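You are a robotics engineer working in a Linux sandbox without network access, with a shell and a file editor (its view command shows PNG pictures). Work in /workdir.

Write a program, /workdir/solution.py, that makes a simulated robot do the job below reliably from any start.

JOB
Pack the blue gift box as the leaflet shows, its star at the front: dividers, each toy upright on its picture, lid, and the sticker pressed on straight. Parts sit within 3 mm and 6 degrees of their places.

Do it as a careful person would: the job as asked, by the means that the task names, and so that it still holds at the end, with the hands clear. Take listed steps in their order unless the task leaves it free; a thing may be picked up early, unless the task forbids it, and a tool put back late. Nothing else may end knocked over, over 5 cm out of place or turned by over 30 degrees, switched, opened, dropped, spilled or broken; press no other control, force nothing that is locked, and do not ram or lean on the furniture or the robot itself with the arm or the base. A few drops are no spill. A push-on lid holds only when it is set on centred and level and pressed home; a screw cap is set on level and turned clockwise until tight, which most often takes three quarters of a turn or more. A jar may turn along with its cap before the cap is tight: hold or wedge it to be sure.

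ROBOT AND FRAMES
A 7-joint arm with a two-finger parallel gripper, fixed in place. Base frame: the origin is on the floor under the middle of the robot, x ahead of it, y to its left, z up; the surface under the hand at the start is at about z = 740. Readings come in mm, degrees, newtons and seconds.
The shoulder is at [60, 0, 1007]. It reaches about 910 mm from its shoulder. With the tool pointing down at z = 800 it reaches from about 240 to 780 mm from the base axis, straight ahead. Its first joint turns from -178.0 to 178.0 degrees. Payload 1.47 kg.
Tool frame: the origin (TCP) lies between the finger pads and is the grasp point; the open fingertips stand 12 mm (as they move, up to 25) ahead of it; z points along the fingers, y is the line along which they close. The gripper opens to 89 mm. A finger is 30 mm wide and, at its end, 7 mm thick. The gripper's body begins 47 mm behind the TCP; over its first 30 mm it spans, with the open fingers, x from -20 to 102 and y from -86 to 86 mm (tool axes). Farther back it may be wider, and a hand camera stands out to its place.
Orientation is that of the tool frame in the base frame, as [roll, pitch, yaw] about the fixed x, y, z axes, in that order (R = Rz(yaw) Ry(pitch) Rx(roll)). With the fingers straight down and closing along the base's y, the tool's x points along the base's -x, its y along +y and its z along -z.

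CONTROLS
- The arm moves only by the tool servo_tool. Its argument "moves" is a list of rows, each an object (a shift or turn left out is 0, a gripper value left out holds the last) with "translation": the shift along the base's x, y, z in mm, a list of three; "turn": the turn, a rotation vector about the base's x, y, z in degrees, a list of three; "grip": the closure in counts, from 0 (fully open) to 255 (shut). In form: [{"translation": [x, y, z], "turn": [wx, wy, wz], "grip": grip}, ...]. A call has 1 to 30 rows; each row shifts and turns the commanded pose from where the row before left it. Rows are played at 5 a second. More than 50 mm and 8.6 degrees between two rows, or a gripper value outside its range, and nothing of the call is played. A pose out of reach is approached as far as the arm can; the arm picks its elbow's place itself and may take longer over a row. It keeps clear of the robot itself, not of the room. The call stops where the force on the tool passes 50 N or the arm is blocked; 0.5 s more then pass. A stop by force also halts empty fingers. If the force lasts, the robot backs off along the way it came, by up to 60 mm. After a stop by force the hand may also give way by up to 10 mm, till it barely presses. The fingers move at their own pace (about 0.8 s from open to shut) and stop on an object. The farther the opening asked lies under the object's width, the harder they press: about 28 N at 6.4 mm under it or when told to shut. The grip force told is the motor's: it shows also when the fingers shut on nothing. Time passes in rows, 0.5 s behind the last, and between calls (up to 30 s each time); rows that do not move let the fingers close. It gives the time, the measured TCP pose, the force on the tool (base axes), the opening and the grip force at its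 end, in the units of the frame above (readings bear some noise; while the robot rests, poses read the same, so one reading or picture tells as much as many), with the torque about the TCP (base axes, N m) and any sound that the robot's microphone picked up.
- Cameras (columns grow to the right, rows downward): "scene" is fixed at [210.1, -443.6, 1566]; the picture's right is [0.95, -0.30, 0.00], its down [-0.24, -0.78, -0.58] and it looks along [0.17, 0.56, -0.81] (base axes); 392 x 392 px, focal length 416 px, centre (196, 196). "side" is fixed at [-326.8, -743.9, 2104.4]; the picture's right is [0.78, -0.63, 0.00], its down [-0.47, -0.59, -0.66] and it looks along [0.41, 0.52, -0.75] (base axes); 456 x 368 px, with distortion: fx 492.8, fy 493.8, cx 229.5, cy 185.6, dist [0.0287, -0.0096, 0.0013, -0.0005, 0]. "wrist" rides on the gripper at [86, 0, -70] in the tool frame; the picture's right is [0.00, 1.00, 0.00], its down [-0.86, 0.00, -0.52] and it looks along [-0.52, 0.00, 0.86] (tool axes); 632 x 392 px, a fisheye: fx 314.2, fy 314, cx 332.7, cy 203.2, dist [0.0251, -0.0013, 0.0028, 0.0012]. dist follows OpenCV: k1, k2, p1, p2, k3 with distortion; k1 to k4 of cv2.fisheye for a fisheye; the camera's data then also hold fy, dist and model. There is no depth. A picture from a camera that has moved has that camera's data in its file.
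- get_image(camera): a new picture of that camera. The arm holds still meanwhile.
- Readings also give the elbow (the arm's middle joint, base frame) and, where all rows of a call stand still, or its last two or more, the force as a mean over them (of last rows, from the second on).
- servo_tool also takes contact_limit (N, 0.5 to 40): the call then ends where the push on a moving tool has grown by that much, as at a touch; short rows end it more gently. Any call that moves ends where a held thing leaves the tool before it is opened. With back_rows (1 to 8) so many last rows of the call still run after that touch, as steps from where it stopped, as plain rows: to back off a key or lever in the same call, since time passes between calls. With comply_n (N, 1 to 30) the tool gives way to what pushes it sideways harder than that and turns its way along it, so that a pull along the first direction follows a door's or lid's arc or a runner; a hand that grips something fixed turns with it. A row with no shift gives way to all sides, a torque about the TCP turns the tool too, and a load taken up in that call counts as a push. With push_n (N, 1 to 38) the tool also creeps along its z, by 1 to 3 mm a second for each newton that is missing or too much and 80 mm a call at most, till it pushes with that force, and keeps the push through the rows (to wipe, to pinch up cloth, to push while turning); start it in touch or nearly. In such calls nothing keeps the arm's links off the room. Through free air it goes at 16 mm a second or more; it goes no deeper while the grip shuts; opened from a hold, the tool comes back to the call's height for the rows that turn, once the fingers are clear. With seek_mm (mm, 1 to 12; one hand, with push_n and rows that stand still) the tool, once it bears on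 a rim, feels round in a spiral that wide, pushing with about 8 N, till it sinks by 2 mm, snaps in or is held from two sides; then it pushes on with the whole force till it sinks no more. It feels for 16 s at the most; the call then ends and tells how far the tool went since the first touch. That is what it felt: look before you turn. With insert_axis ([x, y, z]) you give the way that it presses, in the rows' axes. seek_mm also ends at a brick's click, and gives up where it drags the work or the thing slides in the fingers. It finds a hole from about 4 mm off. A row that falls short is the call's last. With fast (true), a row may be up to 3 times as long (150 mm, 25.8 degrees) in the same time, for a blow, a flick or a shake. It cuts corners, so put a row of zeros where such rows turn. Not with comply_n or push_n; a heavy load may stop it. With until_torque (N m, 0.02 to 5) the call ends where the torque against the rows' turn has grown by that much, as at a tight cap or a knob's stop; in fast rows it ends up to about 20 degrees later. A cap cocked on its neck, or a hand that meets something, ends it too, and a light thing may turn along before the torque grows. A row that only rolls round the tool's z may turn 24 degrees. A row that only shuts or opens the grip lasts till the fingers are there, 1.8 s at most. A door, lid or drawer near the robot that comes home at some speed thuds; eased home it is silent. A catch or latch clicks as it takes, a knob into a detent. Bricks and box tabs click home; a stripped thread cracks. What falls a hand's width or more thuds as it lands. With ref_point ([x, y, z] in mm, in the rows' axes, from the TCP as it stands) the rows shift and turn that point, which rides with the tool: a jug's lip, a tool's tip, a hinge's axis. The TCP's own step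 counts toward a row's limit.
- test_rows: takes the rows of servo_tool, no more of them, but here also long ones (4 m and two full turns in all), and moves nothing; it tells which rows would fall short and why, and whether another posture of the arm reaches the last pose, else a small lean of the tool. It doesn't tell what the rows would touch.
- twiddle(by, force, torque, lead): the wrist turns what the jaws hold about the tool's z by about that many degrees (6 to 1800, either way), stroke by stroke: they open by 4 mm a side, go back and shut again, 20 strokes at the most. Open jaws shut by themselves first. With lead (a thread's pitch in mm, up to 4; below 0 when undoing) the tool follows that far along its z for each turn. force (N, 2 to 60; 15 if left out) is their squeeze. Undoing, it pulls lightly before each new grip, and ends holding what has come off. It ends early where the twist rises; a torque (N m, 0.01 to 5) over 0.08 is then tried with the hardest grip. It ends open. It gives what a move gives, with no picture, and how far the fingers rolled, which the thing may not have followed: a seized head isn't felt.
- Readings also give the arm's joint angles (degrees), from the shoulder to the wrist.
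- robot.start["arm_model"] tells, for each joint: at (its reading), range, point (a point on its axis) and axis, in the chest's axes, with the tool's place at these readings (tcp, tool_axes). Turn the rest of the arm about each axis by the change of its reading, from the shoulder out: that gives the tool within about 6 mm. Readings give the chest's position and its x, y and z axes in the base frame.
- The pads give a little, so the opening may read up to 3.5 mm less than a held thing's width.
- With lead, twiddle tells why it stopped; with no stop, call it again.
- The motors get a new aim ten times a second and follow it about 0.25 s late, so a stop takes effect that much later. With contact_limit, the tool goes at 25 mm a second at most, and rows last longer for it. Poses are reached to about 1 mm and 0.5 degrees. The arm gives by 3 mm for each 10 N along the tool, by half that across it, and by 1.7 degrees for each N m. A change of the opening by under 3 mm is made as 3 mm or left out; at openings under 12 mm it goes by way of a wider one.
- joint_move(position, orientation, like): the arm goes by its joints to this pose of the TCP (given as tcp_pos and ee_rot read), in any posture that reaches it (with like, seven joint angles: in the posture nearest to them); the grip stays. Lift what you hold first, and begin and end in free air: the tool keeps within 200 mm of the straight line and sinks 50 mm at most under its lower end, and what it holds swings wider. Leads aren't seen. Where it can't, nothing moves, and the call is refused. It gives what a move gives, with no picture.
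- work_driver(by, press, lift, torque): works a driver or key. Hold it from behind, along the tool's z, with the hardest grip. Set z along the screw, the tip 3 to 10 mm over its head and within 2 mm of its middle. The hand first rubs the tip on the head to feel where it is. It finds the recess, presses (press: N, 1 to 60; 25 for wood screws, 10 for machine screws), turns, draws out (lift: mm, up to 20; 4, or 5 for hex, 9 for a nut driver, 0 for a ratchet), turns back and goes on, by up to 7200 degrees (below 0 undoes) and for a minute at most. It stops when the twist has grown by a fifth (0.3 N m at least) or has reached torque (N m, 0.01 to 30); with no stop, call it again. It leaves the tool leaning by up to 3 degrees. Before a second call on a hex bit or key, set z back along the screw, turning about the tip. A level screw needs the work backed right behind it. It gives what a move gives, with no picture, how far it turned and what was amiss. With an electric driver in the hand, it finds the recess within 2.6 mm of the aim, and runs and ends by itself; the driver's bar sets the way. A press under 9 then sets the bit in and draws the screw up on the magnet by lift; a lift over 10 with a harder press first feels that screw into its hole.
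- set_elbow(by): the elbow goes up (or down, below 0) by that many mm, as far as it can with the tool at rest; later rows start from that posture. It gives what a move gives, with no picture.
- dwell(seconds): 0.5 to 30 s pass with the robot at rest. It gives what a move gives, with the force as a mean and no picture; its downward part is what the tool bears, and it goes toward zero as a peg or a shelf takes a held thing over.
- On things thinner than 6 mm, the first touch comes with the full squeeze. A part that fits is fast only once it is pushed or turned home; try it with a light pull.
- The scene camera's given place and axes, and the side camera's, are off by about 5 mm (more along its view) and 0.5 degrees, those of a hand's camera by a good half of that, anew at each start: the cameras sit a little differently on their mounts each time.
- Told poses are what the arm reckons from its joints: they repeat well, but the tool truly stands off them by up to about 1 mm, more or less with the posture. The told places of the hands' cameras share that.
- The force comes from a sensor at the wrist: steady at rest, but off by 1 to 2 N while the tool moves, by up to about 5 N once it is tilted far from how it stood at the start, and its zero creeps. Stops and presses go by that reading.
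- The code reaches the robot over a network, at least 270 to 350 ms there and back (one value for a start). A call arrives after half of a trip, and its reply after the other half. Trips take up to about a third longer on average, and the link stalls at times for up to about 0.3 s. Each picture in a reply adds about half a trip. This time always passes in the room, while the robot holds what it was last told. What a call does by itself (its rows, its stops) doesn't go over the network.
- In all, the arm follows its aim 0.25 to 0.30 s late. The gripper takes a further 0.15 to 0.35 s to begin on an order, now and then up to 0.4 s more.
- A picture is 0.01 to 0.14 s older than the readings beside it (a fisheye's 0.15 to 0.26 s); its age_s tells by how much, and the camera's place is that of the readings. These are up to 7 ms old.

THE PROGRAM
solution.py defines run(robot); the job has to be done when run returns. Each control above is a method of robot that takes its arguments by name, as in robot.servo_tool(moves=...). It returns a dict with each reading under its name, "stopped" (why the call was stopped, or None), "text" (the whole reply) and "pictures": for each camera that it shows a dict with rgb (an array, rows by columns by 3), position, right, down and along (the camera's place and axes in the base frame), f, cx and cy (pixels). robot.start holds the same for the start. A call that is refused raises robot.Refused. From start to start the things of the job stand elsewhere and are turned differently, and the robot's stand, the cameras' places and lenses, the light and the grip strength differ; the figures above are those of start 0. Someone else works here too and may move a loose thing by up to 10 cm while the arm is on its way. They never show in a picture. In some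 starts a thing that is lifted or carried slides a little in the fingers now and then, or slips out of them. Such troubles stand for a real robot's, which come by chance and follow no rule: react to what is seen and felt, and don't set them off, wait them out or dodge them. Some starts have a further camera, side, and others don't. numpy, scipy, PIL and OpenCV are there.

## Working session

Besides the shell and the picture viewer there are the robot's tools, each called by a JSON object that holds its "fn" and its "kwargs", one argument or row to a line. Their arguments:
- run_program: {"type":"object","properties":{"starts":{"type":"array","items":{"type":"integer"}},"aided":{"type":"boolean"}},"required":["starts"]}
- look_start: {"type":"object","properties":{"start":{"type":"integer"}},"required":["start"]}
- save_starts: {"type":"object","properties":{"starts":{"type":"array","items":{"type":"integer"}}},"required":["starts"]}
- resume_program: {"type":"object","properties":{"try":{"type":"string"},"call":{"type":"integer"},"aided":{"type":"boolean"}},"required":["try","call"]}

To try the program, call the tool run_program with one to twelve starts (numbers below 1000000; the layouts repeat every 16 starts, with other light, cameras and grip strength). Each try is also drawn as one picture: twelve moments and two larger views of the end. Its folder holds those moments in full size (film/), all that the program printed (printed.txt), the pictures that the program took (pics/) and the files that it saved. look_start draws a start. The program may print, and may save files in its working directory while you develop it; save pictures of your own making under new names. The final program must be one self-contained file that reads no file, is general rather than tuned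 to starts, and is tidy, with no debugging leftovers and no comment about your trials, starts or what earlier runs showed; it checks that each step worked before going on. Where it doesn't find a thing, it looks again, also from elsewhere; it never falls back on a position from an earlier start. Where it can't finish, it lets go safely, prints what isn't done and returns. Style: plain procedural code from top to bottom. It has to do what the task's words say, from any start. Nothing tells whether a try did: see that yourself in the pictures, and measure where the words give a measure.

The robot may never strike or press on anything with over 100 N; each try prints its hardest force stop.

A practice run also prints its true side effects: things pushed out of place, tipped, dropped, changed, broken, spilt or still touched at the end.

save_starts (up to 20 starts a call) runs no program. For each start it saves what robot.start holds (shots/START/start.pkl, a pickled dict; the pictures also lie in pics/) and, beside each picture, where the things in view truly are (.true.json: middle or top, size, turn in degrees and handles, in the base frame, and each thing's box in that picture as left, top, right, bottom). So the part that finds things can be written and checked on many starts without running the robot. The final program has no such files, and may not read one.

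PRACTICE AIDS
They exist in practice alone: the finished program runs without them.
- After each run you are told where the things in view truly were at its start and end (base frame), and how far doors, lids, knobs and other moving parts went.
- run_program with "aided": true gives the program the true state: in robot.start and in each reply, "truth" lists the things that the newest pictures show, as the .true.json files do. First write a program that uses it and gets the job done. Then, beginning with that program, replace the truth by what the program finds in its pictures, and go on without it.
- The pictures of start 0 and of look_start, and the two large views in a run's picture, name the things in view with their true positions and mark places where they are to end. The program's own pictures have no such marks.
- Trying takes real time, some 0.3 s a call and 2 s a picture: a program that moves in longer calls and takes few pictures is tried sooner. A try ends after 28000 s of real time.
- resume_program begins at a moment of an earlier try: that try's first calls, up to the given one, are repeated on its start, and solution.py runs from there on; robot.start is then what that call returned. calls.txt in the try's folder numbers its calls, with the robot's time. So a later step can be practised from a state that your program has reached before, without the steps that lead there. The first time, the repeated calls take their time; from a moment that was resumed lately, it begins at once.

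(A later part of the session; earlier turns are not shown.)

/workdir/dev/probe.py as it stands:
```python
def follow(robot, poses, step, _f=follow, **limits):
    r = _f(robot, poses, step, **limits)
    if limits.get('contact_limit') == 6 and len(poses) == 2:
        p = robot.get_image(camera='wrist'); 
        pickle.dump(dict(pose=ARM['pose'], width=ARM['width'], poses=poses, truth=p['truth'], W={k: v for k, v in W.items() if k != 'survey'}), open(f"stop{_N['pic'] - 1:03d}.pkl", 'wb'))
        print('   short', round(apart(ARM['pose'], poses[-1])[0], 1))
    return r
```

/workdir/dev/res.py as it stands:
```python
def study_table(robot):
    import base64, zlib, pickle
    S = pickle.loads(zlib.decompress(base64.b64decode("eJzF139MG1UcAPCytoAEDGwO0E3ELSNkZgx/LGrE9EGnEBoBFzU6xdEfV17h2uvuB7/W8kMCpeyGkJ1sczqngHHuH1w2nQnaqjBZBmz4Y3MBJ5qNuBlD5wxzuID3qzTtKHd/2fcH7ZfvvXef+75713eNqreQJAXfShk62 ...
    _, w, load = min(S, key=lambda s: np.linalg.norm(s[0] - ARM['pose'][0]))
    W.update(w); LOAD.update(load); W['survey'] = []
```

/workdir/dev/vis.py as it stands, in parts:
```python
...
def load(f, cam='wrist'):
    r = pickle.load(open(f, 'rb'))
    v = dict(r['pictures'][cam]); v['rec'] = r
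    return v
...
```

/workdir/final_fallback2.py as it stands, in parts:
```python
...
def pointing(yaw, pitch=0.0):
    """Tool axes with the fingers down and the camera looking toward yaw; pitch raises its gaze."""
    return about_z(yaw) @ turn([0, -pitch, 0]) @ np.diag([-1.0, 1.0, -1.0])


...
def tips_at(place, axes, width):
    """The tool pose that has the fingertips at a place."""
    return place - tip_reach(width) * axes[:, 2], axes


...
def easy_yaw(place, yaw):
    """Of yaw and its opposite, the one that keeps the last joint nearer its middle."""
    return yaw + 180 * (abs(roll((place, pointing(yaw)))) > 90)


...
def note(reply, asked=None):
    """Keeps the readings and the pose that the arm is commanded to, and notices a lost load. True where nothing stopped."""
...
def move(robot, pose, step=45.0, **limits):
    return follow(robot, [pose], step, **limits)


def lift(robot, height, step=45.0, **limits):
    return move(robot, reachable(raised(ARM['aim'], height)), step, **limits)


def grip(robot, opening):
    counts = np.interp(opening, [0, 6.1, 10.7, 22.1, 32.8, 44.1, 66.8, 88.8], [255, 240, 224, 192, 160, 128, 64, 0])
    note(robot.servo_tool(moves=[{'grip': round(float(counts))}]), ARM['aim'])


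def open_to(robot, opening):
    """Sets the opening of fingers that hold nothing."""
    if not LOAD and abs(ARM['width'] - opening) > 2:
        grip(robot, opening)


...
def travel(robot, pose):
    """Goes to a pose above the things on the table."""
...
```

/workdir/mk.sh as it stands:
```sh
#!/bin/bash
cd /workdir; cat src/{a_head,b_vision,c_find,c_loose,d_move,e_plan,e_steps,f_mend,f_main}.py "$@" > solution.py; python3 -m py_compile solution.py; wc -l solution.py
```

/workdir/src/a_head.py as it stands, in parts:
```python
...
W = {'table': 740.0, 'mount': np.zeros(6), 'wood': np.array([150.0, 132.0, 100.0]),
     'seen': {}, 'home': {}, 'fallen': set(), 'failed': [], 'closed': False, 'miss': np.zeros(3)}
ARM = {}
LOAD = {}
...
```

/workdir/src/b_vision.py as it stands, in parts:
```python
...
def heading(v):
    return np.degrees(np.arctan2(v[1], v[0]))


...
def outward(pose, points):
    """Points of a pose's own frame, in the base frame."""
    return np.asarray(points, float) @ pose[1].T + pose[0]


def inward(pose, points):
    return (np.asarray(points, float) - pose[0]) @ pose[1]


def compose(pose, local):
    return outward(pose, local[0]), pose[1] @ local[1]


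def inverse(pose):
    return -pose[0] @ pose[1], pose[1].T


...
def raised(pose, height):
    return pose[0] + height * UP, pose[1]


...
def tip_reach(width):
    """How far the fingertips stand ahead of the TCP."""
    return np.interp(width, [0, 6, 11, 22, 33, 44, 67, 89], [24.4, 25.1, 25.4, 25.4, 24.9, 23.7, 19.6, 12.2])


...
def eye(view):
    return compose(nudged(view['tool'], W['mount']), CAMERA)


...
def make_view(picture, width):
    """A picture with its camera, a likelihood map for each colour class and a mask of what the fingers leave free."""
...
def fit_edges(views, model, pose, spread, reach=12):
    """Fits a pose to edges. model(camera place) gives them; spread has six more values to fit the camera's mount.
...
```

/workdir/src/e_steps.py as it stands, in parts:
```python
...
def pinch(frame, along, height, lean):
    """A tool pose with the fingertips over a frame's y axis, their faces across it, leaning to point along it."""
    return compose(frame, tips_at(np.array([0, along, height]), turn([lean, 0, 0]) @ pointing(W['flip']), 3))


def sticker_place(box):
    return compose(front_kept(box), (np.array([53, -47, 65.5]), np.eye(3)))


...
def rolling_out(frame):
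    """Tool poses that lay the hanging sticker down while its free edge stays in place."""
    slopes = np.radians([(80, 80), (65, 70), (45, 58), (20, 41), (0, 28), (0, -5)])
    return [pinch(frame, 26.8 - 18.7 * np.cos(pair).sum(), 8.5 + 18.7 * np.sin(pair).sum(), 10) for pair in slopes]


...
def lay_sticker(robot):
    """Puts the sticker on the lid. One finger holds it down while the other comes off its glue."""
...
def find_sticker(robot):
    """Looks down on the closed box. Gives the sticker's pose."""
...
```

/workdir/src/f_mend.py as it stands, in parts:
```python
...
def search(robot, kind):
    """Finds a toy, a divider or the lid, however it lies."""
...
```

```bash
cd /workdir; for s in 282 283 284 285 286 287; do echo == $s; grep -A2 "roll_out<lay_sticker HELD" runs/061_start$s/log.txt | grep -v "^--" | grep -v "refit box" | cut -c1-200; done; python3 - <<'E'
import pickle, numpy as np, cv2
ims=[]
for r,n in (('282',87),('282',88),('282',89)):
    d=pickle.load(open(f'runs/061_start{r}/p{n:03d}.pkl','rb')); ims.append(d['pictures']['wrist']['rgb'])
import glob
f=sorted(glob.glob('runs/061_start285/p*.pkl'))
for k in (-4,-3,-2):
    d=pickle.load(open(f[k],'rb')); ims.append(d['pictures']['wrist']['rgb'])
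m=np.vstack([np.hstack(ims[:3]),np.hstack(ims[3:])]); cv2.imwrite('v/t.png',m[...,::-1])
E
```

```text
== 282
#555 p086 locate<roll_out<lay_sticker HELD gift sticker [ 4.8  0.4 39.3] tilt 80 w 0.4
 #556 1097s move<travel<roll_out [379.4, 541.1, 880.5] F [-0.6, 0.3, -0.6] w 0.4 q [41, 36, 19, 83, -1, 61, 4]
#557 p087 roll_out<lay_sticker HELD gift sticker [ 4.9  0.2 39.1] tilt 80 w 0.4
 #558 1104s roll_out<lay_sticker [402.1, 520.8, 845.5] F [-0.6, -0.4, 0.4] w 0.4 q [39, 38, 18, 86, -1, 56, 1]
#560 p088 roll_out<lay_sticker HELD gift sticker [  4.6 -18.2  25.6] tilt 1 w 0.4
    refit free end [393.4 532.7 805.3] [ 0.   0.  53.4] d [0.9 0.2 0. ] q 0.82 TRUE [388.0, 537.0, 815.0] 54.0 tilt 1
== 283
#459 p067 locate<roll_out<lay_sticker HELD gift sticker [-2.  -0.1 42.1] tilt 81 w 0.4
 #460 861s move<travel<roll_out [320.6, 520.4, 880.8] F [0.6, 0.5, -0.2] w 0.4 q [23, 33, 45, 97, -15, 57, 11]
#461 p068 roll_out<lay_sticker HELD gift sticker [-1.3  0.3 42.4] tilt 80 w 0.4
 #462 869s roll_out<lay_sticker [346.7, 506.3, 843.1] F [1.7, -0.6, -0.1] w 0.4 q [22, 36, 42, 98, -17, 53, 9]
#464 p069 roll_out<lay_sticker HELD gift sticker [ -1.3 -19.1  27.7] tilt 0 w 0.4
    refit free end [333.  512.1 805.3] [ 0.   0.  59.5] d [-2.6  1.7  0. ] q 0.84 TRUE [326.0, 517.0, 814.0] 59.0 tilt 0
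#469 p070 locate<roll_out<lay_sticker HELD gift sticker [-1.8  0.5 42.6] tilt 80 w 0.4
 #470 890s move<travel<roll_out [323.8, 520.6, 880.7] F [0.8, 0.0, -0.6] w 0.4 q [24, 33, 43, 96, -14, 58, 11]
#471 p071 roll_out<lay_sticker HELD gift sticker [-1.3  0.5 43.3] tilt 80 w 0.4
 #472 898s roll_out<lay_sticker [351.0, 508.1, 846.1] F [0.9, 0.9, -0.4] w 0.4 q [23, 37, 41, 97, -16, 54, 9]
#474 p072 roll_out<lay_sticker HELD gift sticker [ -1.1 -18.3  27.3] tilt 0 w 0.4
    refit free end [339.  513.7 805.3] [ 0.   0.  58.4] d [ 2.  -0.9  0. ] q 0.82 TRUE [333.0, 518.0, 815.0] 58.0 tilt 0
== 284
#501 p072 locate<roll_out<lay_sticker HELD gift sticker [-0.3 -0.1 40.6] tilt 80 w 0.4
 #502 920s move<travel<roll_out [429.1, 210.5, 881.2] F [0.6, 0.7, -0.2] w 0.4 q [14, -7, 17, 142, -4, 35, -58]
#503 p073 roll_out<lay_sticker HELD gift sticker [-0.9  0.  39.8] tilt 80 w 0.4
 #504 928s roll_out<lay_sticker [398.9, 209.7, 843.2] F [1.1, 0.4, -0.1] w 0.4 q [15, -6, 18, 149, -6, 28, -54]
#506 p074 roll_out<lay_sticker HELD gift sticker [-0.5 19.1 24.9] tilt 0 w 0.4
    refit free end [411.6 210.1 805.1] [  0.    0.  -86.6] d [-0.3 -1.7  0. ] q 0.84 TRUE [420.0, 210.0, 815.0] -87.0 tilt 0
== 285
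#454 p068 locate<roll_out<lay_sticker HELD gift sticker [ 0.8 -1.5 40.4] tilt 80 w 0.3
 #455 819s move<travel<roll_out [350.2, 557.8, 880.4] F [-0.7, -0.2, -0.2] w 0.3 q [46, 34, 17, 86, 0, 57, 16]
#456 p069 roll_out<lay_sticker HELD gift sticker [ 1.3 -0.5 40.1] tilt 80 w 0.3
 #457 827s roll_out<lay_sticker [370.9, 536.7, 843.1] F [0.7, -1.1, 0.9] w 0.3 q [43, 35, 16, 90, 0, 52, 13]
#459 p070 roll_out<lay_sticker HELD gift sticker [  1.3 -19.   25.6] tilt 3 w 0.3
    refit free end [360.2 546.5 805.3] [ 0.  0. 44.] d [-1.2  0.8  0. ] q 0.84 TRUE [355.0, 553.0, 815.0] 44.0 tilt 3
== 286
#532 p080 locate<roll_out<lay_sticker HELD gift sticker [-2.7 -2.1 43. ] tilt 80 w 0.3
 #533 990s move<travel<roll_out [314.0, 440.0, 881.7] F [-0.3, -0.5, 0.6] w 0.3 q [48, 7, 12, 126, -6, 36, -72]
#534 p081 roll_out<lay_sticker HELD gift sticker [-2.4 -1.4 43.1] tilt 80 w 0.3
 #535 998s roll_out<lay_sticker [294.5, 418.7, 843.5] F [-0.7, -0.9, 0.8] w 0.3 q [48, 7, 13, 134, -8, 29, -70]
#537 p082 roll_out<lay_sticker HELD gift sticker [-2.7 17.6 28.1] tilt 0 w 0.3
    refit free end [304.9 428.9 805.8] [  0.    0.  -41.7] d [0.6 0.4 0. ] q 0.84 TRUE [311.0, 433.0, 814.0] -42.0 tilt 0
== 287
#500 p078 locate<roll_out<lay_sticker HELD gift sticker [ 0.7  0.4 42.5] tilt 80 w 0.4
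 #501 916s move<travel<roll_out [440.0, 191.8, 881.5] F [0.0, -0.4, 0.4] w 0.4 q [13, -6, 15, 142, -5, 35, -56]
#502 p079 roll_out<lay_sticker HELD gift sticker [-0.8 -0.3 42.1] tilt 80 w 0.4
 #503 923s roll_out<lay_sticker [409.7, 190.1, 843.7] F [-1.0, 0.2, 0.3] w 0.4 q [14, -6, 16, 149, -6, 28, -52]
#505 p080 roll_out<lay_sticker HELD gift sticker [-0.1 17.8 27.1] tilt 0 w 0.4
    refit free end [423.1 189.7 805.5] [  0.    0.  -91.7] d [ 1.4 -1.1  0. ] q 1.00 TRUE [431.0, 189.0, 814.0] -92.0 tilt 0
```

View /workdir/v/t.png

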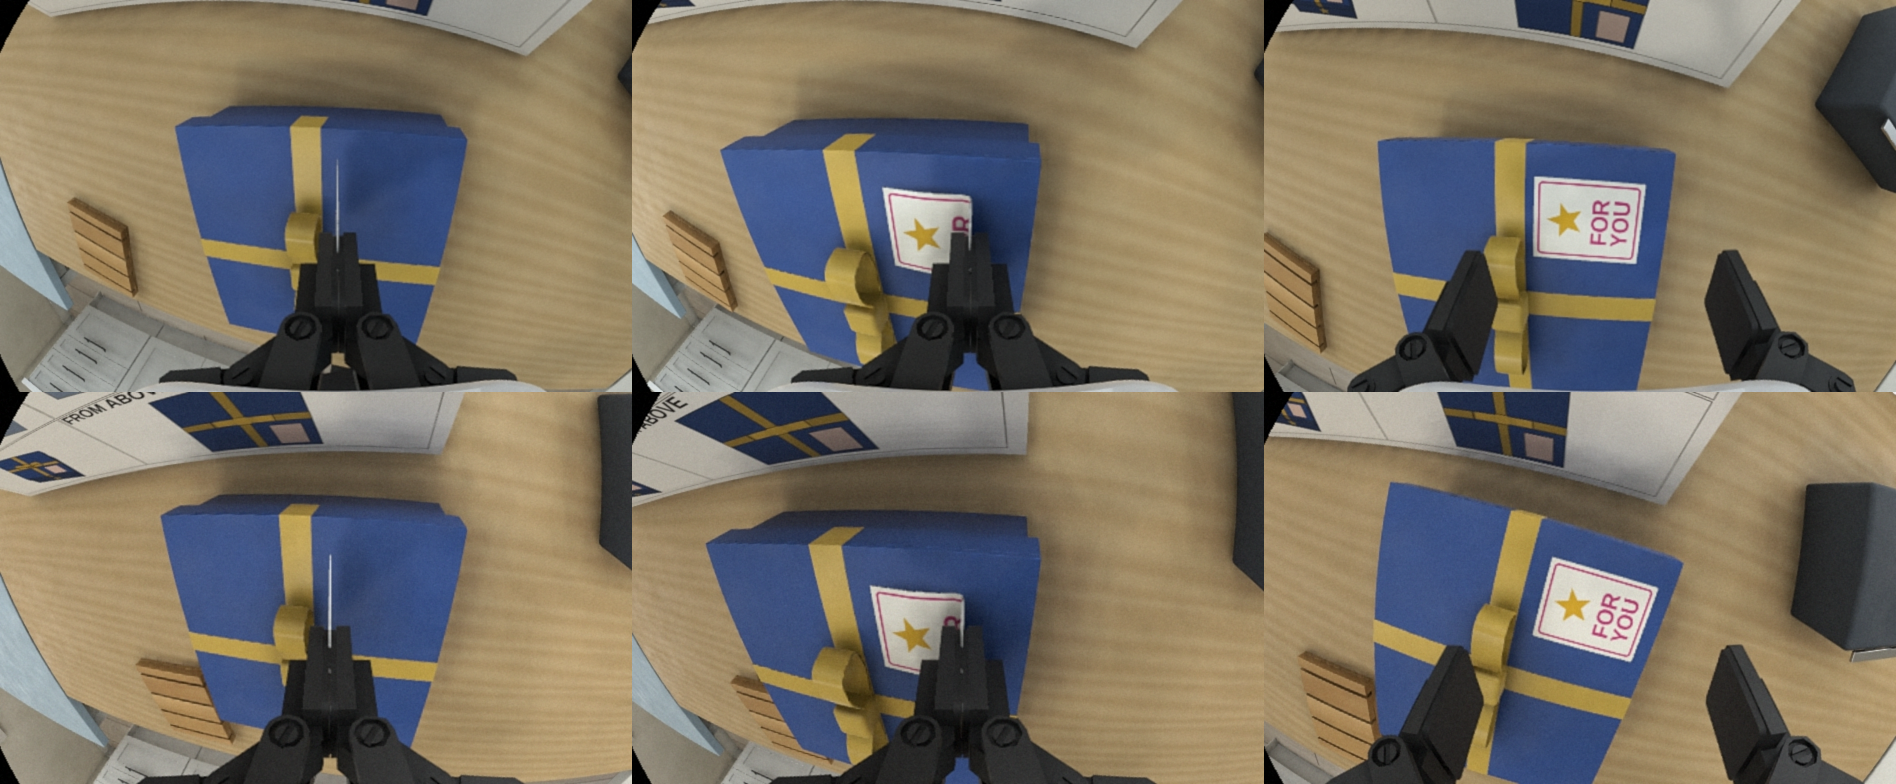

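```bash
cd /workdir; cat dev/mkres2.py; head -c 1500 dev/res.py; echo; echo ...; tail -n 25 dev/res.py | cut -c1-200; cat dev/only_fallen.py dev/probe.py; ls dev; tail -n 75 runs/061_start282/calls.txt | head -40 | cut -c1-150
```

```text
import sys,pickle,base64,zlib
S=[]
for a in sys.argv[1:]:
    run,p=a.split('/'); r=pickle.load(open(f'/workdir/runs/{run}/{p}.pkl','rb')); S.append((r['p'],r['W'],r['LOAD'])); print(run,r['call'],r['W']['fallen'])
b=base64.b64encode(zlib.compress(pickle.dumps(S))).decode()
open('/workdir/dev/res.py','w').write(f'''
def study_table(robot):
    import base64, zlib, pickle
    S = pickle.loads(zlib.decompress(base64.b64decode("{b}")))
    _, w, load = min(S, key=lambda s: np.linalg.norm(s[0] - ARM['pose'][0]))
    W.update(w); LOAD.update(load); W['survey'] = []
''')

def study_table(robot):
    import base64, zlib, pickle
    S = pickle.loads(zlib.decompress(base64.b64decode("eJzF139MG1UcAPCytoAEDGwO0E3ELSNkZgx/LGrE9EGnEBoBFzU6xdEfV17h2uvuB7/W8kMCpeyGkJ1sczqngHHuH1w2nQnaqjBZBmz4Y3MBJ5qNuBlD5wxzuID3qzTtKHd/2fcH7ZfvvXef+75713eNqreQJAXfShk62UZZ7bVZO4wYjmRZKZS06HFcX8vQ8TtwxIjZCBKnjCSzl6HV/JEMHWMzCYfsZXSKFkYbZWBczDYmUxelU7YwUEWrTWStHeG6rDA/wbjbhKySjsphioqKChfYxv/RKUjG4Namjo6wbbAevH2AbRct4FGu6WjAsGknk0mrSb0BRRgYRUcTRj2qx9mhYULw4DDpzqG1sfzI6S7AtLJH0WorRtlIBiphNAeHsX52NBskurXZF4pzuszn4r3as6banow5zR+zyLrrzSlAnefQbTx6StP7WnN5Q9mgpsLpSvltzYCHA9KqagwzLTEoVwsO+djySLc2fvOqJO3Wlvm8qpUn8oQhCQSxMdylKw1YTZixWXDq+1tP/brvfgdIO/D9w+en7GDxetlRluilU7by/QpWXzrTE9f3gebQU9viuuZmNAqxvSvEnlViXhGm3eb4CzMa7jyt7B2BInoziixVWr+U7wbdgO+4GZctFc7XPyB8+kJEPk9wPlzz+aVK1BJurjjlh+tjNn25sgkk58HbN7yNgPrT1dyWKK185pGHbrQfHNBMfcx09I/MePzn/UWINf58ON9CSD0J0mKsRHCpeh5uAkL/LV6+ng73/13PGKLSQpLc4lxeOvKGIPWhwsz75M58qPBOiUypisQRSWa2U2CCUm+EmNE4xs78ciupprMwcTy5Aby3vaP73AZMdj3r609Pz7P32O9rTrbcHCxZBGWs5WPPLjEfjngr+B5VGRAUlapnIiHUs788UtMeh1rKIQkxipCc/IJqAduYEynsXSSmNxEkhkkW1lclWEvKIraeTDhllWK+vEtgglcixYwxUnajvlJy8jvFyQe5kVr5ahKrln7kxzYKTkV2pJzxBr2xMt1kqbKYluU+Pd/X+8IRJxgtuPun3Bk7+JbjlrVJcpXi3gMP2Zs0iXuTf39efm9yPvg5lWDGMRspw7vQPp020VUHdl7dv7viOzs4LdMbJ3obQrytondewnspxItzDywZ3spiRdQ3mxwgf3h4o7bQBs7I9HaIrpkQ17QQe/aI+XDea8HeeBQxy+FeeJL+Gk1wgNSxvLH2d8QNoAzuQZHzdwhX5Hv2SXBng7gUrYKYFeH21rAElsLXYSVEYS2sgy7YJrH0MsWl11gcoYcZ7IY9sBd+Ao9BD/TCUTgGJ+AkvAqvhZeXJb/67JEfKODoevD5yxlOQQ6ly567f7Vv1njcs+IolXjrSqC8
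...

def study_table(robot):
    import base64, zlib, pickle
    S = pickle.loads(zlib.decompress(base64.b64decode("eJzF139MG1UcAPCytoAEDGwO0E3ELSNkZgx/LGrE9EGnEBoBFzU6xdEfV17h2uvuB7/W8kMCpeyGkJ1sczqngHHuH1w2nQnaqjBZBmz4Y3MBJ5qNuBlD5wxzuID3qzTtKHd/2fcH7ZfvvXef+
    _, w, load = min(S, key=lambda s: np.linalg.norm(s[0] - ARM['pose'][0]))
    W.update(w); LOAD.update(load); W['survey'] = []
def fit_divider(robot, kind): pass
def close_lid(robot): raise SystemExit
def pack_toy(robot, kind, _f=pack_toy):
    W.setdefault('todo', set(W['fallen']) or {'skittle'})
    if kind in W['todo'] or (within_box(W['seen'][kind][0]) and W.get('was')):
        _f(robot, kind); W['was'] = 1
def follow(robot, poses, step, _f=follow, **limits):
    r = _f(robot, poses, step, **limits)
    if limits.get('contact_limit') == 6 and len(poses) == 2:
        p = robot.get_image(camera='wrist'); 
        pickle.dump(dict(pose=ARM['pose'], width=ARM['width'], poses=poses, truth=p['truth'], W={k: v for k, v in W.items() if k != 'survey'}), open(f"stop{_N['pic'] - 1:03d}.pkl", 'wb'))
        print('   short', round(apart(ARM['pose'], poses[-1])[0], 1))
    return r
c1.py
c2.py
c3.py
cal.pkl
cal0.npy
cal0.py
cand0.pkl
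cand1.pkl
cases.pkl
cases.py
d.txt
dbg.py
drop.py
e1.py
e2.py
e3.py
ed.py
f1.py
f2.py
f3.py
f4.py
f5.py
f6.py
fk.py
judge.py
k1.py
k2.py
k3.py
lg.sh
lib.py
m.py
m1.py
m2.py
m3.py
mkres.py
mkres2.py
mo.py
o0.txt
o1.txt
only_fallen.py
over.pkl
pp.py
probe.py
pv.py
res.py
seen.pkl
show.sh
stop_toys.py
t1.py
t10.py
t11.py
t12.py
t13.py
t14.py
t15.py
t16.py
t17.py
t18.py
t19.py
t2.py
t20.py
t21.py
t22.py
t23.py
t24.py
t25.py
t26.py
t27.py
t28.py
t29.py
t3.py
t30.py
t31.py
t32.py
t33.py
t34.py
t4.py
t40.py
t41.py
t42.py
t43.py
t44.py
t45.py
t46.py
t47.py
t48.py
t49.py
t5.py
t50.py
t51.py
t52.py
t53.py
t54.py
t55.py
t56.py
t57.py
t58.py
t59.py
t6.py
t7.py
t8.py
t9.py
tr.py
v1.py
vis.py
x1.py
x2.py
x3.py
x4.py
x5.py
x6.py
x7.py
534 1049.2 s servo_tool
535 1050.8 s servo_tool
536 1053.1 s servo_tool
537 1058.1 s servo_tool
538 1059.4 s servo_tool
539 1061.2 s servo_tool
540 1062.5 s servo_tool
541 1065.5 s joint_move
542 1066.7 s servo_tool
543 1067.0 s get_image
544 1069.1 s servo_tool
545 1072.0 s servo_tool
546 1075.5 s servo_tool
547 1079.7 s servo_tool
548 1081.5 s servo_tool
549 1084.7 s servo_tool
550 1086.3 s servo_tool
551 1088.6 s joint_move
552 1089.1 s get_image
553 1093.6 s servo_tool
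554 1095.0 s servo_tool
555 1095.4 s get_image
556 1097.0 s servo_tool
557 1097.3 s get_image
558 1104.5 s servo_tool
559 1106.5 s servo_tool
560 1107.0 s get_image
561 1109.0 s servo_tool
562 1111.9 s servo_tool
563 1113.4 s servo_tool
564 1115.0 s servo_tool
565 1116.4 s servo_tool
566 1118.3 s servo_tool
567 1119.8 s servo_tool
568 1120.2 s get_image
569 1123.2 s servo_tool
570 1124.6 s servo_tool
571 1126.6 s servo_tool
572 1130.3 s servo_tool
573 1131.5 s servo_tool
```

```bash
cd /workdir/dev; python3 mkres2.py 061_start282/p088; cat > rel1.py <<'E'

def _rep(robot, tag):
    p = robot.get_image(camera='wrist'); t = [t for t in p['truth'] if 'sticker' in t['name']][0]
    pl = sticker_place(W['seen']['box'])
    v = make_view(p['pictures']['wrist'], ARM['width'])
    l = fit_edges([v], free_end_edges, pl, (5, 5, 0, 0, 0, 1), 24)
    print(tag, 'true', inward(pl, t['centre']), t['foot_top_z'], 'free', inward(pl, l[0][0])[:2], round(l[1], 2), 'tips', inward(pl, outward(ARM['pose'], (0, 0, tip_reach(ARM['width'])))), 'w', ARM['width'])
def run(robot):
    note(robot.start); study_table(robot)
    end = ARM['pose']; ident = (np.zeros(3), np.eye(3))
    frame = compose(end, inverse(rolling_out(ident)[-1])); pl = sticker_place(W['seen']['box'])
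    frame = np.array([*frame[0][:2], pl[0][2]]), pl[1]
    ARM['aim'] = rolling_out(frame)[-1]
    _rep(robot, 'start')
    LOAD.clear()
    grip(robot, 18); _rep(robot, 'open')
    for a in (pinch(frame, -15, 3, 0), pinch(frame, -15.3, 0, 0), pinch(frame, -16, -8, 0)):
        follow(robot, [a], 1.5, contact_limit=8); _rep(robot, 'down')
    open_to(robot, 40); _rep(robot, 'wide')
    lift(robot, 28, 10); _rep(robot, 'up')
E
cd ..; ./mk.sh dev/res.py dev/rel1.py dev/dbg.py
```

```text
061_start282 560 set()
2041 solution.py
```

{"fn": "resume_program", "kwargs": {
  "try": "061_start282",
  "call": 560,
  "aided": true
}}

```text
start 282: the program ran to its end; ended at 1123 s after 13 calls; force stops 0; side effects: none; picture: runs/062_start282/film.png
truly, at the start (base frame, mm): toy gift box middle [327.0, 506.0, 771.0], turned 53.0 degrees; long divider middle [2.0, 618.0, 763.0], turned -55.0 degrees; short divider middle [-25.0, 598.0, 763.0], turned -55.0 degrees; long divider middle [58.0, 657.0, 763.0], turned -55.0 degrees; short divider middle [30.0, 637.0, 763.0], turned -55.0 degrees; wooden skittle middle [455.0, 76.0, 766.0], turned 45.0 degrees; wooden tree middle [571.0, 207.0, 766.0], turned -154.0 degrees; wooden rocket middle [460.0, 415.0, 766.0], turned -117.0 degrees; wooden bell middle [403.0, 314.0, 766.0], turned -69.0 degrees; wooden lighthouse middle [483.0, 352.0, 766.0], turned 127.0 degrees; wooden toadstool middle [274.0, 340.0, 766.0], turned -173.0 degrees; wooden drum middle [108.0, 407.0, 763.0], turned -103.0 degrees; wooden cupcake middle [330.0, 266.0, 766.0], turned -22.0 degrees; wooden tower middle [436.0, 247.0, 766.0], turned -173.0 degrees; ribboned lid middle [150.0, 739.0, 762.0], turned -45.0 degrees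; gift sticker middle [596.0, 446.0, 816.0], turned -66.0 degrees
truly, at the end (base frame, mm): toy gift box middle [325.0, 517.0, 771.0], turned 53.0 degrees; long divider middle [305.0, 532.0, 762.0], turned -126.0 degrees; short divider middle [308.0, 495.0, 762.0], turned -37.0 degrees; long divider middle [344.0, 503.0, 762.0], turned -126.0 degrees; short divider middle [341.0, 540.0, 762.0], turned -37.0 degrees; wooden skittle middle [251.0, 504.0, 770.0], turned 180.0 degrees; wooden tree middle [284.0, 547.0, 770.0], turned -31.0 degrees; wooden rocket middle [317.0, 591.0, 770.0], turned -27.0 degrees; wooden bell middle [290.0, 473.0, 770.0], turned -54.0 degrees; wooden lighthouse middle [324.0, 518.0, 770.0], turned -127.0 degrees; wooden toadstool middle [356.0, 561.0, 770.0], turned -173.0 degrees; wooden drum middle [333.0, 444.0, 767.0], turned -44.0 degrees; wooden cupcake middle [364.0, 489.0, 770.0], turned -58.0 degrees; wooden tower middle [398.0, 532.0, 770.0], turned -68.0 degrees; ribboned lid middle [325.0, 517.0, 807.0], turned -126.0 degrees; gift sticker middle [395.0, 533.0, 805.0], turned 54.0 degrees
start true [1.1 7.1 9.7] [805.0, 826.0] free [0.8 0.2] 0.85 tips [ -3.6 -11.    7.7] w 0.4
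open true [1.1 2.1 8.7] [806.0, 822.0] free [0.9 0.2] 0.97 tips [ -3.4 -10.9   7. ] w 18.0
down true [1.7 1.3 7.7] [806.0, 819.0] free [1. 0.] 0.89 tips [ -3.6 -14.9   2.7] w 18.0
down true [1.7 1.3 6.7] [806.0, 819.0] free [1.  0.2] 0.89 tips [ -3.2 -15.    0.8] w 18.0
down true [1.7 1.3 6.7] [805.0, 818.0] free [ 1.9 -0.2] 0.89 tips [ -3.5 -15.2  -0.3] w 18.0
wide true [ 2.1 -0.9 -0.3] [805.0, 806.0] free [ 1.7 -0.2] 1.0 tips [ -3.4 -15.3   0.9] w 40.0
up true [ 2.1 -0.9 -0.3] [805.0, 806.0] free [ 2.1 -0.4] 1.0 tips [ -4.3 -15.1  28.6] w 40.0
cpu 1 pics 7
```

```bash
cd /workdir/dev; python3 - <<'E'
s=open('rel1.py').read()
i=s.index("    _rep(robot, 'start')")
open('rel2.py','w').write(s[:i]+'''    LOAD.clear()
    grip(robot, 18)
    follow(robot, [pinch(frame, -15, 3, 0), pinch(frame, -16, -8, 0)], 1.5, contact_limit=8); _rep(robot, 'down')
    open_to(robot, 40); _rep(robot, 'wide')
    lift(robot, 28, 10); _rep(robot, 'up')
''')
E
cd ..; ./mk.sh dev/res.py dev/rel2.py dev/dbg.py
```

```text
2039 solution.py
```

{"fn": "resume_program", "kwargs": {
  "try": "061_start282",
  "call": 560,
  "aided": true
}}

```text
start 282: the program ran to its end; ended at 1117 s after 7 calls; force stops 0; side effects: none; picture: runs/063_start282/film.png
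truly, at the start (base frame, mm): toy gift box middle [327.0, 506.0, 771.0], turned 53.0 degrees; long divider middle [2.0, 618.0, 763.0], turned -55.0 degrees; short divider middle [-25.0, 598.0, 763.0], turned -55.0 degrees; long divider middle [58.0, 657.0, 763.0], turned -55.0 degrees; short divider middle [30.0, 637.0, 763.0], turned -55.0 degrees; wooden skittle middle [455.0, 76.0, 766.0], turned 45.0 degrees; wooden tree middle [571.0, 207.0, 766.0], turned -154.0 degrees; wooden rocket middle [460.0, 415.0, 766.0], turned -117.0 degrees; wooden bell middle [403.0, 314.0, 766.0], turned -69.0 degrees; wooden lighthouse middle [483.0, 352.0, 766.0], turned 127.0 degrees; wooden toadstool middle [274.0, 340.0, 766.0], turned -173.0 degrees; wooden drum middle [108.0, 407.0, 763.0], turned -103.0 degrees; wooden cupcake middle [330.0, 266.0, 766.0], turned -22.0 degrees; wooden tower middle [436.0, 247.0, 766.0], turned -173.0 degrees; ribboned lid middle [150.0, 739.0, 762.0], turned -45.0 degrees; gift sticker middle [596.0, 446.0, 816.0], turned -66.0 degrees
truly, at the end (base frame, mm): toy gift box middle [325.0, 517.0, 771.0], turned 53.0 degrees; ribboned lid middle [325.0, 517.0, 807.0], turned -127.0 degrees; gift sticker middle [395.0, 532.0, 805.0], turned 54.0 degrees; leaflet middle [432.0, 765.0, 873.0], turned -45.0 degrees; label feeder middle [647.0, 468.0, 777.0], turned -66.0 degrees; card block middle [16.0, 627.0, 747.0], turned 35.0 degrees
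down true [1.7 1.3 6.7] [805.0, 818.0] free [ 1.8 -0.3] 0.89 tips [ -3.4 -15.5   0. ] w 18.0
wide true [ 1.2 -1.5 -0.3] [805.0, 806.0] free [ 1.8 -0.3] 1.0 tips [ -3.3 -15.5   1.3] w 40.0
up true [ 1.2 -1.5 -0.3] [805.0, 806.0] free [ 2.1 -0.8] 1.0 tips [ -3.5 -15.   28.5] w 40.0
cpu 0 pics 3
```

```bash
cd /workdir/dev; python3 - <<'E'
s=open('rel1.py').read()
i=s.index("    end = ARM")
open('rel3.py','w').write(s[:i]+'''    LOAD.clear(); _rep(robot, 'now')
    open_to(robot, 40); _rep(robot, 'wide')
    lift(robot, 28, 10); _rep(robot, 'up')
''')
E
cd ..; ./mk.sh dev/res.py dev/rel3.py dev/dbg.py
```

```text
2033 solution.py
```

{"fn": "resume_program", "kwargs": {
  "try": "061_start282",
  "call": 562,
  "aided": true
}}

```text
start 282: the program ran to its end; ended at 1117 s after 5 calls; force stops 0; side effects: none; picture: runs/064_start282/film.png
truly, at the start (base frame, mm): toy gift box middle [327.0, 506.0, 771.0], turned 53.0 degrees; long divider middle [2.0, 618.0, 763.0], turned -55.0 degrees; short divider middle [-25.0, 598.0, 763.0], turned -55.0 degrees; long divider middle [58.0, 657.0, 763.0], turned -55.0 degrees; short divider middle [30.0, 637.0, 763.0], turned -55.0 degrees; wooden skittle middle [455.0, 76.0, 766.0], turned 45.0 degrees; wooden tree middle [571.0, 207.0, 766.0], turned -154.0 degrees; wooden rocket middle [460.0, 415.0, 766.0], turned -117.0 degrees; wooden bell middle [403.0, 314.0, 766.0], turned -69.0 degrees; wooden lighthouse middle [483.0, 352.0, 766.0], turned 127.0 degrees; wooden toadstool middle [274.0, 340.0, 766.0], turned -173.0 degrees; wooden drum middle [108.0, 407.0, 763.0], turned -103.0 degrees; wooden cupcake middle [330.0, 266.0, 766.0], turned -22.0 degrees; wooden tower middle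 [436.0, 247.0, 766.0], turned -173.0 degrees; ribboned lid middle [150.0, 739.0, 762.0], turned -45.0 degrees; gift sticker middle [596.0, 446.0, 816.0], turned -66.0 degrees
truly, at the end (base frame, mm): toy gift box middle [325.0, 517.0, 771.0], turned 53.0 degrees; ribboned lid middle [325.0, 517.0, 806.0], turned -126.0 degrees; gift sticker middle [389.0, 536.0, 805.0], turned 53.0 degrees; leaflet middle [432.0, 765.0, 873.0], turned -45.0 degrees; label feeder middle [647.0, 468.0, 777.0], turned -66.0 degrees; card block middle [16.0, 627.0, 747.0], turned 35.0 degrees
now true [ 0.9  5.7 -0.3] [805.0, 806.0] free [0.8 5.9] 0.82 tips [ -3.5 -15.4  -0.2] w 18.0
wide true [ 0.9  5.7 -0.3] [805.0, 806.0] free [0.9 6. ] 1.0 tips [ -3.4 -15.2   1.1] w 40.0
up true [ 0.9  5.7 -0.3] [805.0, 806.0] free [1.3 6.2] 0.94 tips [ -4.2 -15.   28.2] w 40.0
cpu 1 pics 3
```

{"fn": "resume_program", "kwargs": {
  "try": "061_start282",
  "call": 561,
  "aided": true
}}

```text
start 282: the program ran to its end; ended at 1114 s after 5 calls; force stops 0; side effects: none; picture: runs/065_start282/film.png
truly, at the start (base frame, mm): toy gift box middle [327.0, 506.0, 771.0], turned 53.0 degrees; long divider middle [2.0, 618.0, 763.0], turned -55.0 degrees; short divider middle [-25.0, 598.0, 763.0], turned -55.0 degrees; long divider middle [58.0, 657.0, 763.0], turned -55.0 degrees; short divider middle [30.0, 637.0, 763.0], turned -55.0 degrees; wooden skittle middle [455.0, 76.0, 766.0], turned 45.0 degrees; wooden tree middle [571.0, 207.0, 766.0], turned -154.0 degrees; wooden rocket middle [460.0, 415.0, 766.0], turned -117.0 degrees; wooden bell middle [403.0, 314.0, 766.0], turned -69.0 degrees; wooden lighthouse middle [483.0, 352.0, 766.0],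 turned 127.0 degrees; wooden toadstool middle [274.0, 340.0, 766.0], turned -173.0 degrees; wooden drum middle [108.0, 407.0, 763.0], turned -103.0 degrees; wooden cupcake middle [330.0, 266.0, 766.0], turned -22.0 degrees; wooden tower middle [436.0, 247.0, 766.0], turned -173.0 degrees; ribboned lid middle [150.0, 739.0, 762.0], turned -45.0 degrees; gift sticker middle [596.0, 446.0, 816.0], turned -66.0 degrees
truly, at the end (base frame, mm): toy gift box middle [325.0, 517.0, 771.0], turned 53.0 degrees; ribboned lid middle [325.0, 517.0, 806.0], turned -127.0 degrees; gift sticker middle [396.0, 532.0, 808.0], turned 53.0 degrees; leaflet middle [432.0, 765.0, 873.0], turned -45.0 degrees; label feeder middle [647.0, 468.0, 777.0], turned -66.0 degrees; card block middle [16.0, 627.0, 747.0], turned 35.0 degrees
now true [1.9 2.7 8.7] [805.0, 824.0] free [1.1 0.1] 0.97 tips [ -3.4 -10.9   6.9] w 18.0
wide true [ 1.8 -2.3  2.7] [805.0, 810.0] free [ 1.1 -1. ] 0.81 tips [ -3.4 -11.2   8.1] w 40.0
up true [ 1.8 -2.3  2.7] [805.0, 810.0] free [ 1.2 -1.2] 0.84 tips [ -3.9 -11.2  35.8] w 40.0
cpu 1 pics 3
```

```bash
cd /workdir/dev; python3 - <<'E'
s=open('rel1.py').read()
i=s.index("    end = ARM")
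open('rel4.py','w').write(s[:i]+'''    LOAD.clear()
    def true():
        p = robot.get_image(camera='wrist'); t = [t for t in p['truth'] if 'sticker' in t['name']][0]; b = [t for t in p['truth'] if 'lid' in t['name']][0]
        return W['seen']['box'][1].T @ (np.array(t['centre']) - b['centre']) - [53, -47, 0], t['yaw'], b['centre']
    for force in (1.5, 3, 6, 12):
        st = find_sticker(robot); pl = sticker_place(W['seen']['box'])
        print('seen', inward(pl, st[0]), true())
        pose = tips_at(st[0], pointing(easy_yaw(st[0], heading(st[1][:, 0]))), 0)
        open_to(robot, 0); travel(robot, raised(pose, 20)); move(robot, raised(pose, 3)); 
        move(robot, raised(pose, -6), 0.5, contact_limit=force)
        way = (pl[0] - st[0]) * [1, 1, 0]
        r = robot.servo_tool(moves=[{}] * 2); note(r); print(' force', force, r['contact_force'], inward(pl, outward(ARM['pose'], (0, 0, 24.4))))
        move(robot, (ARM['aim'][0] + way, pose[1]), 1, push_n=force)
        r = robot.servo_tool(moves=[{}] * 2); note(r); print('   after', r['contact_force'], inward(pl, outward(ARM['pose'], (0, 0, 24.4))))
        lift(robot, 20, 5)
    st = find_sticker(robot); pl = sticker_place(W['seen']['box'])
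    print('seen', inward(pl, st[0]), true())
''')
E
cd ..; ./mk.sh dev/res.py dev/rel4.py dev/dbg.py
```

```text
2047 solution.py
```

{"fn": "resume_program", "kwargs": {
  "try": "061_start282",
  "call": 565,
  "aided": true
}}

```text
start 282: the program ran to its end; ended at 1205 s after 54 calls; force stops 0; side effects: none; picture: runs/066_start282/film.png
truly, at the start (base frame, mm): toy gift box middle [327.0, 506.0, 771.0], turned 53.0 degrees; long divider middle [2.0, 618.0, 763.0], turned -55.0 degrees; short divider middle [-25.0, 598.0, 763.0], turned -55.0 degrees; long divider middle [58.0, 657.0, 763.0], turned -55.0 degrees; short divider middle [30.0, 637.0, 763.0], turned -55.0 degrees; wooden skittle middle [455.0, 76.0, 766.0], turned 45.0 degrees; wooden tree middle [571.0, 207.0, 766.0], turned -154.0 degrees; wooden rocket middle [460.0, 415.0, 766.0], turned -117.0 degrees; wooden bell middle [403.0, 314.0, 766.0], turned -69.0 degrees; wooden lighthouse middle [483.0, 352.0, 766.0], turned 127.0 degrees; wooden toadstool middle [274.0, 340.0, 766.0], turned -173.0 degrees; wooden drum middle [108.0, 407.0, 763.0], turned -103.0 degrees; wooden cupcake middle [330.0, 266.0, 766.0], turned -22.0 degrees; wooden tower middle [436.0, 247.0, 766.0], turned -173.0 degrees; ribboned lid middle [150.0, 739.0, 762.0], turned -45.0 degrees; gift sticker middle [596.0, 446.0, 816.0], turned -66.0 degrees
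truly, at the end (base frame, mm): toy gift box middle [313.0, 529.0, 771.0], turned 59.0 degrees; ribboned lid middle [313.0, 529.0, 807.0], turned -120.0 degrees; gift sticker middle [375.0, 554.0, 805.0], turned 59.0 degrees; leaflet middle [432.0, 765.0, 873.0], turned -45.0 degrees; label feeder middle [647.0, 468.0, 777.0], turned -66.0 degrees; card block middle [16.0, 627.0, 747.0], turned 35.0 degrees
seen [0.5 6.  0. ] (array([ 0.4,  6.9, -1. ]), 53.0, [325.0, 517.0, 806.0])
 force 1.5 [-0.8, 0.4, 0.2] [0.6 5.8 0. ]
   after [-1.0, 2.1, 2.5] [-0.1  0.4  0. ]
seen [0.4 6.1 0. ] (array([-0.4,  6.3, -1. ]), 53.0, [325.0, 517.0, 806.0])
 force 3 [-0.7, 0.9, 0.1] [-0.   5.9  0. ]
   after [-1.9, 1.9, 2.9] [-0.2  0.8 -0.1]
seen [0.5 6.  0. ] (array([ 0. ,  6.4, -2. ]), 54.0, [324.0, 518.0, 807.0])
 force 6 [-0.6, 0.7, 0.1] [1.3 5.6 0.1]
   after [-3.4, 2.6, 5.7] [ 1.6  3.1 -0.4]
seen [0.5 6.  0. ] (array([ 0.4,  5.9, -2. ]), 55.0, [320.0, 522.0, 807.0])
 force 12 [-1.9, -0.7, 8.2] [ 1.2  5.7 -0.3]
   after [-6.2, 0.6, 11.9] [ 2.   4.9 -0.7]
seen [0.4 6.1 0. ] (array([ 0. ,  6.3, -2. ]), 59.0, [313.0, 529.0, 807.0])
cpu 1 pics 11
```

```bash
cd /workdir; python3 - <<'E'
import glob,re,numpy as np
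rows=[]
for f in sorted(glob.glob('runs/*/log.txt')):
    L=open(f).read().split('\n')
    free=None;hang=None;held=None
    for i,l in enumerate(L):
        m=re.search(r'roll_out<lay_sticker.*HELD gift sticker \[(.*?)\] tilt (\d+)',l)
        if m:
            v=np.array(m.group(1).split(),float)
            if int(m.group(2))>50: hang=v
            else: held=v
        m=re.search(r'refit free end .* d \[(.*?)\] q',l)
        if m: free=np.array(m.group(1).split(),float)
        m=re.search(r'refit laid .* d \[(.*?)\] q',l)
        if m and free is not None and hang is not None:
            laid=np.array(m.group(1).split(),float)
            rows.append((f.split('/')[1],hang[2],*(laid-free)[:2],*laid[:2])); free=None
print(len(rows))
for r in sorted(rows,key=lambda r:r[1]): print(r[0],*[f'{x:.1f}' for x in r[1:]],end=' | ')
E
```

```text
22
045_start253 38.3 0.5 0.2 2.5 0.1 | 061_start282 39.1 -0.5 5.8 0.4 6.0 | 061_start284 39.8 -0.4 0.5 -0.7 -1.2 | 061_start285 40.1 1.7 -0.3 0.5 0.5 | 045_start257 40.3 -0.3 -0.7 1.0 -0.5 | 043_start245 40.4 0.1 -1.0 -0.7 -1.7 | 044_start240 41.0 -1.2 -1.5 -1.6 -0.8 | 042_start239 41.2 -0.1 -0.8 -1.7 -0.8 | 043_start248 41.2 0.1 -0.6 -1.1 -0.5 | 042_start240 41.3 -0.2 -1.0 -1.3 -0.0 | 045_start255 41.5 -0.2 -0.5 0.9 -1.4 | 042_start238 41.6 -0.4 -0.8 -0.8 1.1 | 043_start246 41.6 0.3 -0.3 0.2 -0.7 | 042_start236 41.9 -0.2 -0.7 0.5 -0.5 | 042_start235 42.0 0.7 -0.5 0.5 -0.3 | 044_start237 42.0 0.0 -0.4 0.9 1.3 | 061_start287 42.1 0.4 0.3 1.8 -0.8 | 044_start254 42.2 -0.1 -0.2 -0.7 -0.5 | 043_start251 42.5 0.1 -1.1 0.1 0.2 | 043_start240 42.6 -1.1 0.3 -2.9 -0.0 | 061_start286 43.1 -0.7 -0.5 -0.1 -0.1 | 061_start283 43.3 -0.6 0.6 1.4 -0.3 | 
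```

```bash
cd /workdir; python3 - <<'E'
import glob,re,numpy as np
rows=[]
for f in sorted(glob.glob('runs/*/log.txt')):
    L=open(f).read().split('\n'); hang=None
    for l in L:
        m=re.search(r'HELD gift sticker \[(.*?)\] tilt (\d+)',l)
        if m and int(m.group(2))>50: hang=np.array(m.group(1).split(),float)
    try: P=open(f.replace('log.txt','printed.txt')).read()
    except: continue
    m=re.search(r'sticker true \[(.*?)\]',P)
    if m: rows.append((f.split('/')[1].replace('start',''),hang[2] if hang is not None else 0,*np.array(m.group(1).split(),float)[:2]))
print(len(rows))
for r in rows: print(r[0],*[f'{x:.1f}' for x in r[1:]],end=' | ')
E
for b in src_bak1 src_bak3 src_bak5; do echo; echo $b; grep -n -A14 "^def lay_sticker" $b/e_steps.py | tail -8; done; ls ex*.py; cat dev/x1.py dev/x2.py dev/x3.py | head -60
```

```text
35
030_10 41.2 0.4 0.8 | 030_11 42.1 -0.2 1.7 | 030_13 43.0 1.3 1.1 | 030_6 41.5 0.5 -0.5 | 031_201 41.3 0.3 0.5 | 037_219 40.6 -1.9 0.2 | 037_221 40.9 -0.8 -1.2 | 037_222 41.5 0.1 -0.1 | 037_223 41.4 -1.7 1.5 | 037_224 38.6 -0.6 -1.6 | 037_225 39.0 -0.5 -0.3 | 037_227 39.0 0.4 -0.0 | 041_1000 40.4 1.1 -0.8 | 042_235 42.0 0.3 -0.6 | 042_236 41.9 1.0 -0.6 | 042_238 41.6 -0.8 0.8 | 042_239 41.2 -2.4 -1.4 | 042_240 41.3 -0.6 -0.7 | 043_240 42.6 -3.7 0.3 | 043_245 40.4 -0.1 -2.2 | 043_246 41.6 -0.1 -1.0 | 043_248 41.2 -2.0 -0.1 | 043_251 42.5 0.6 0.1 | 044_237 42.0 0.6 1.6 | 044_240 41.0 -2.1 -0.2 | 044_254 42.2 -0.8 -0.5 | 045_253 38.3 1.8 -0.0 | 045_255 41.5 -0.0 -2.0 | 045_257 40.3 1.0 -0.6 | 061_282 39.1 0.2 6.7 | 061_283 43.3 1.3 -0.9 | 061_284 39.8 -0.7 -2.0 | 061_285 40.1 1.3 0.9 | 061_286 43.1 -0.1 0.3 | 061_287 42.1 1.3 -0.6 | 
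src_bak1

src_bak3
449-    follow(robot, [pinch(frame, -15, 3, 0), pinch(frame, -16, -8, 0)], 1.5, contact_limit=8)
450-    let_go(robot, 22)
451-
452-
453-def find_sticker(robot):
454-    """Looks down on the closed box. Gives the sticker's pose."""
455-    box, view = locate(robot, 'box', lambda guess: overhead(sticker_place(guess)[0], 220, -180, -15), 89)
456-    keep_box(box)

src_bak5
467-    follow(robot, [pinch(frame, -15, 3, 0), pinch(frame, -16, -8, 0)], 1.5, contact_limit=8)
468-    let_go(robot, 22)
469-
470-
471-def find_sticker(robot):
472-    """Looks down on the closed box. Gives the sticker's pose."""
473-    box, view = locate(robot, 'box', lambda guess: overhead(sticker_place(guess)[0], 220, -180, -15), 89)
474-    keep_box(box)
ex1.py
ex2.py
ex3.py
ex4.py
ex5.py
ex6.py
ex7.py


def run(robot):
    note(robot.start)
    study_table(robot)
    print('table', round(W['table'], 2), W['mount'])
    persist(robot, close_lid)
    persist(robot, lay_sticker)
    persist(robot, press_sticker)


def _views(robot, kind, tag):
    open_to(robot, 89)
    lift(robot, 60)
    near = _N['drop']
    n0 = _N['pic']
    for offset in (100, -100):
        look_from(robot, overhead(near, 330, offset, -25))
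    T = [t for t in _N['truth'] if kind in t['name'] and not any(np.linalg.norm(np.array(t['centre']) - c) < 2 for c in _N['rest'])]
    if not T: print('LOST', kind); return
    t = min(T, key=lambda t: np.linalg.norm(t['centre'] - near)); c = np.array(t['centre'])
    if c[2] < 700 or np.hypot(*(c - SHOULDER)[:2]) > 650: print('FAR', kind, c); return
    c = c + np.append(RNG.normal(0, 6, 2), 0)
    for stand in ((250, 90, -31), (240, 90, -5), (240, -60, -8), (240, -150, -8)):
        look_from(robot, overhead(c, *stand))
    print('DROP', kind, tag, 'pics', n0, 'from', near.round(), 'to', t['centre'], 'inbox', inward(W['seen']['box'], t['centre']).round(), 'tilt', t['tilt'], 'yaw', t['yaw'], t['foot_top_z'])


def _drop(robot, kind, end, wobble):
    start = ARM['aim']; share = RNG.uniform(0.0, 1.0) if kind in DIVIDERS else 1 - RNG.uniform(0.0, 1.0) ** 1.6
    spin = bearing(end[0]) - bearing(start[0]) - roll(end) + roll(start)
    mid = start[0] + share * (end[0] - start[0]), turn(np.append(RNG.normal(0, wobble, 2), 0)) @ about_z(spin * share) @ start[1]
    d = unit(end[0] - start[0]) * 20
    travel(robot, (mid[0] - 3 * d, mid[1]))
    _N['rest'] = [np.array(t['centre']) for t in _N['truth'] if kind in t['name'] and np.linalg.norm(t['centre'] - _N['src']) > 25]
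    LOAD.clear()
    note(robot.servo_tool(moves=[{'translation': d.tolist(), 'grip': 60}] * 5))
    _N['drop'] = mid[0] * [1, 1, 0] + [0, 0, 760]
    _views(robot, kind, round(share, 2))


def run(robot):
    global RNG
    note(robot.start)
    RNG = np.random.default_rng(int(robot.start['pictures']['wrist']['rgb'].sum()))
    study_table(robot)
    plan = (('long divider', 0, 24.75, 0), ('long divider', 0, -24.75, 0), ('short divider', 27.75, 0, 90), ('short divider', -27.75, 0, 90))
    if MODE == 'toys':
        for p in plan: persist(robot, fit_divider, *p)
        for kind in W['cells']:
            try:
                pose = W['seen'][kind]
                pose = refit([look_from(robot, camera_at(pose[0], 210, pointing(heading(toy_grasp(kind, pose)[0][1][:, 1]) - 90, -15)))], kind, pose, STANDING)
                if pose is None: print('skip', kind); continue
                W['seen'][kind] = pose; _N['src'] = pose[0]
                grasp, opening = toy_grasp(kind, pose)
                open_to(robot, opening)
                take(robot, kind, pose[0], grasp, 6)
                _drop(robot, kind, raised(goal(toy_place(kind)), 85), 10)
            except Trouble: free_hand(robot)
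```

```bash
cd /workdir/dev; python3 - <<'E'
s=open('rel1.py').read()
i=s.index("    _rep(robot, 'start')")
s=s[:i].replace("end = ARM['pose']","end = np.array([403.2, 520.0, 837.1]), ARM['pose'][1]")
open('rel2.py','w').write(s+'''    LOAD.clear()
    follow(robot, [pinch(frame, -15, 3, 0), pinch(frame, -16, -8, 0)], 1.5, contact_limit=8); _rep(robot, 'down')
''')
E
cd ..; ./mk.sh dev/res.py dev/rel2.py dev/dbg.py; ls runs/061_start282 | grep -v "^p[0-9]"
```

```text
2036 solution.py
calls.txt
film
film.png
log.txt
pics
printed.txt
solution.py
```

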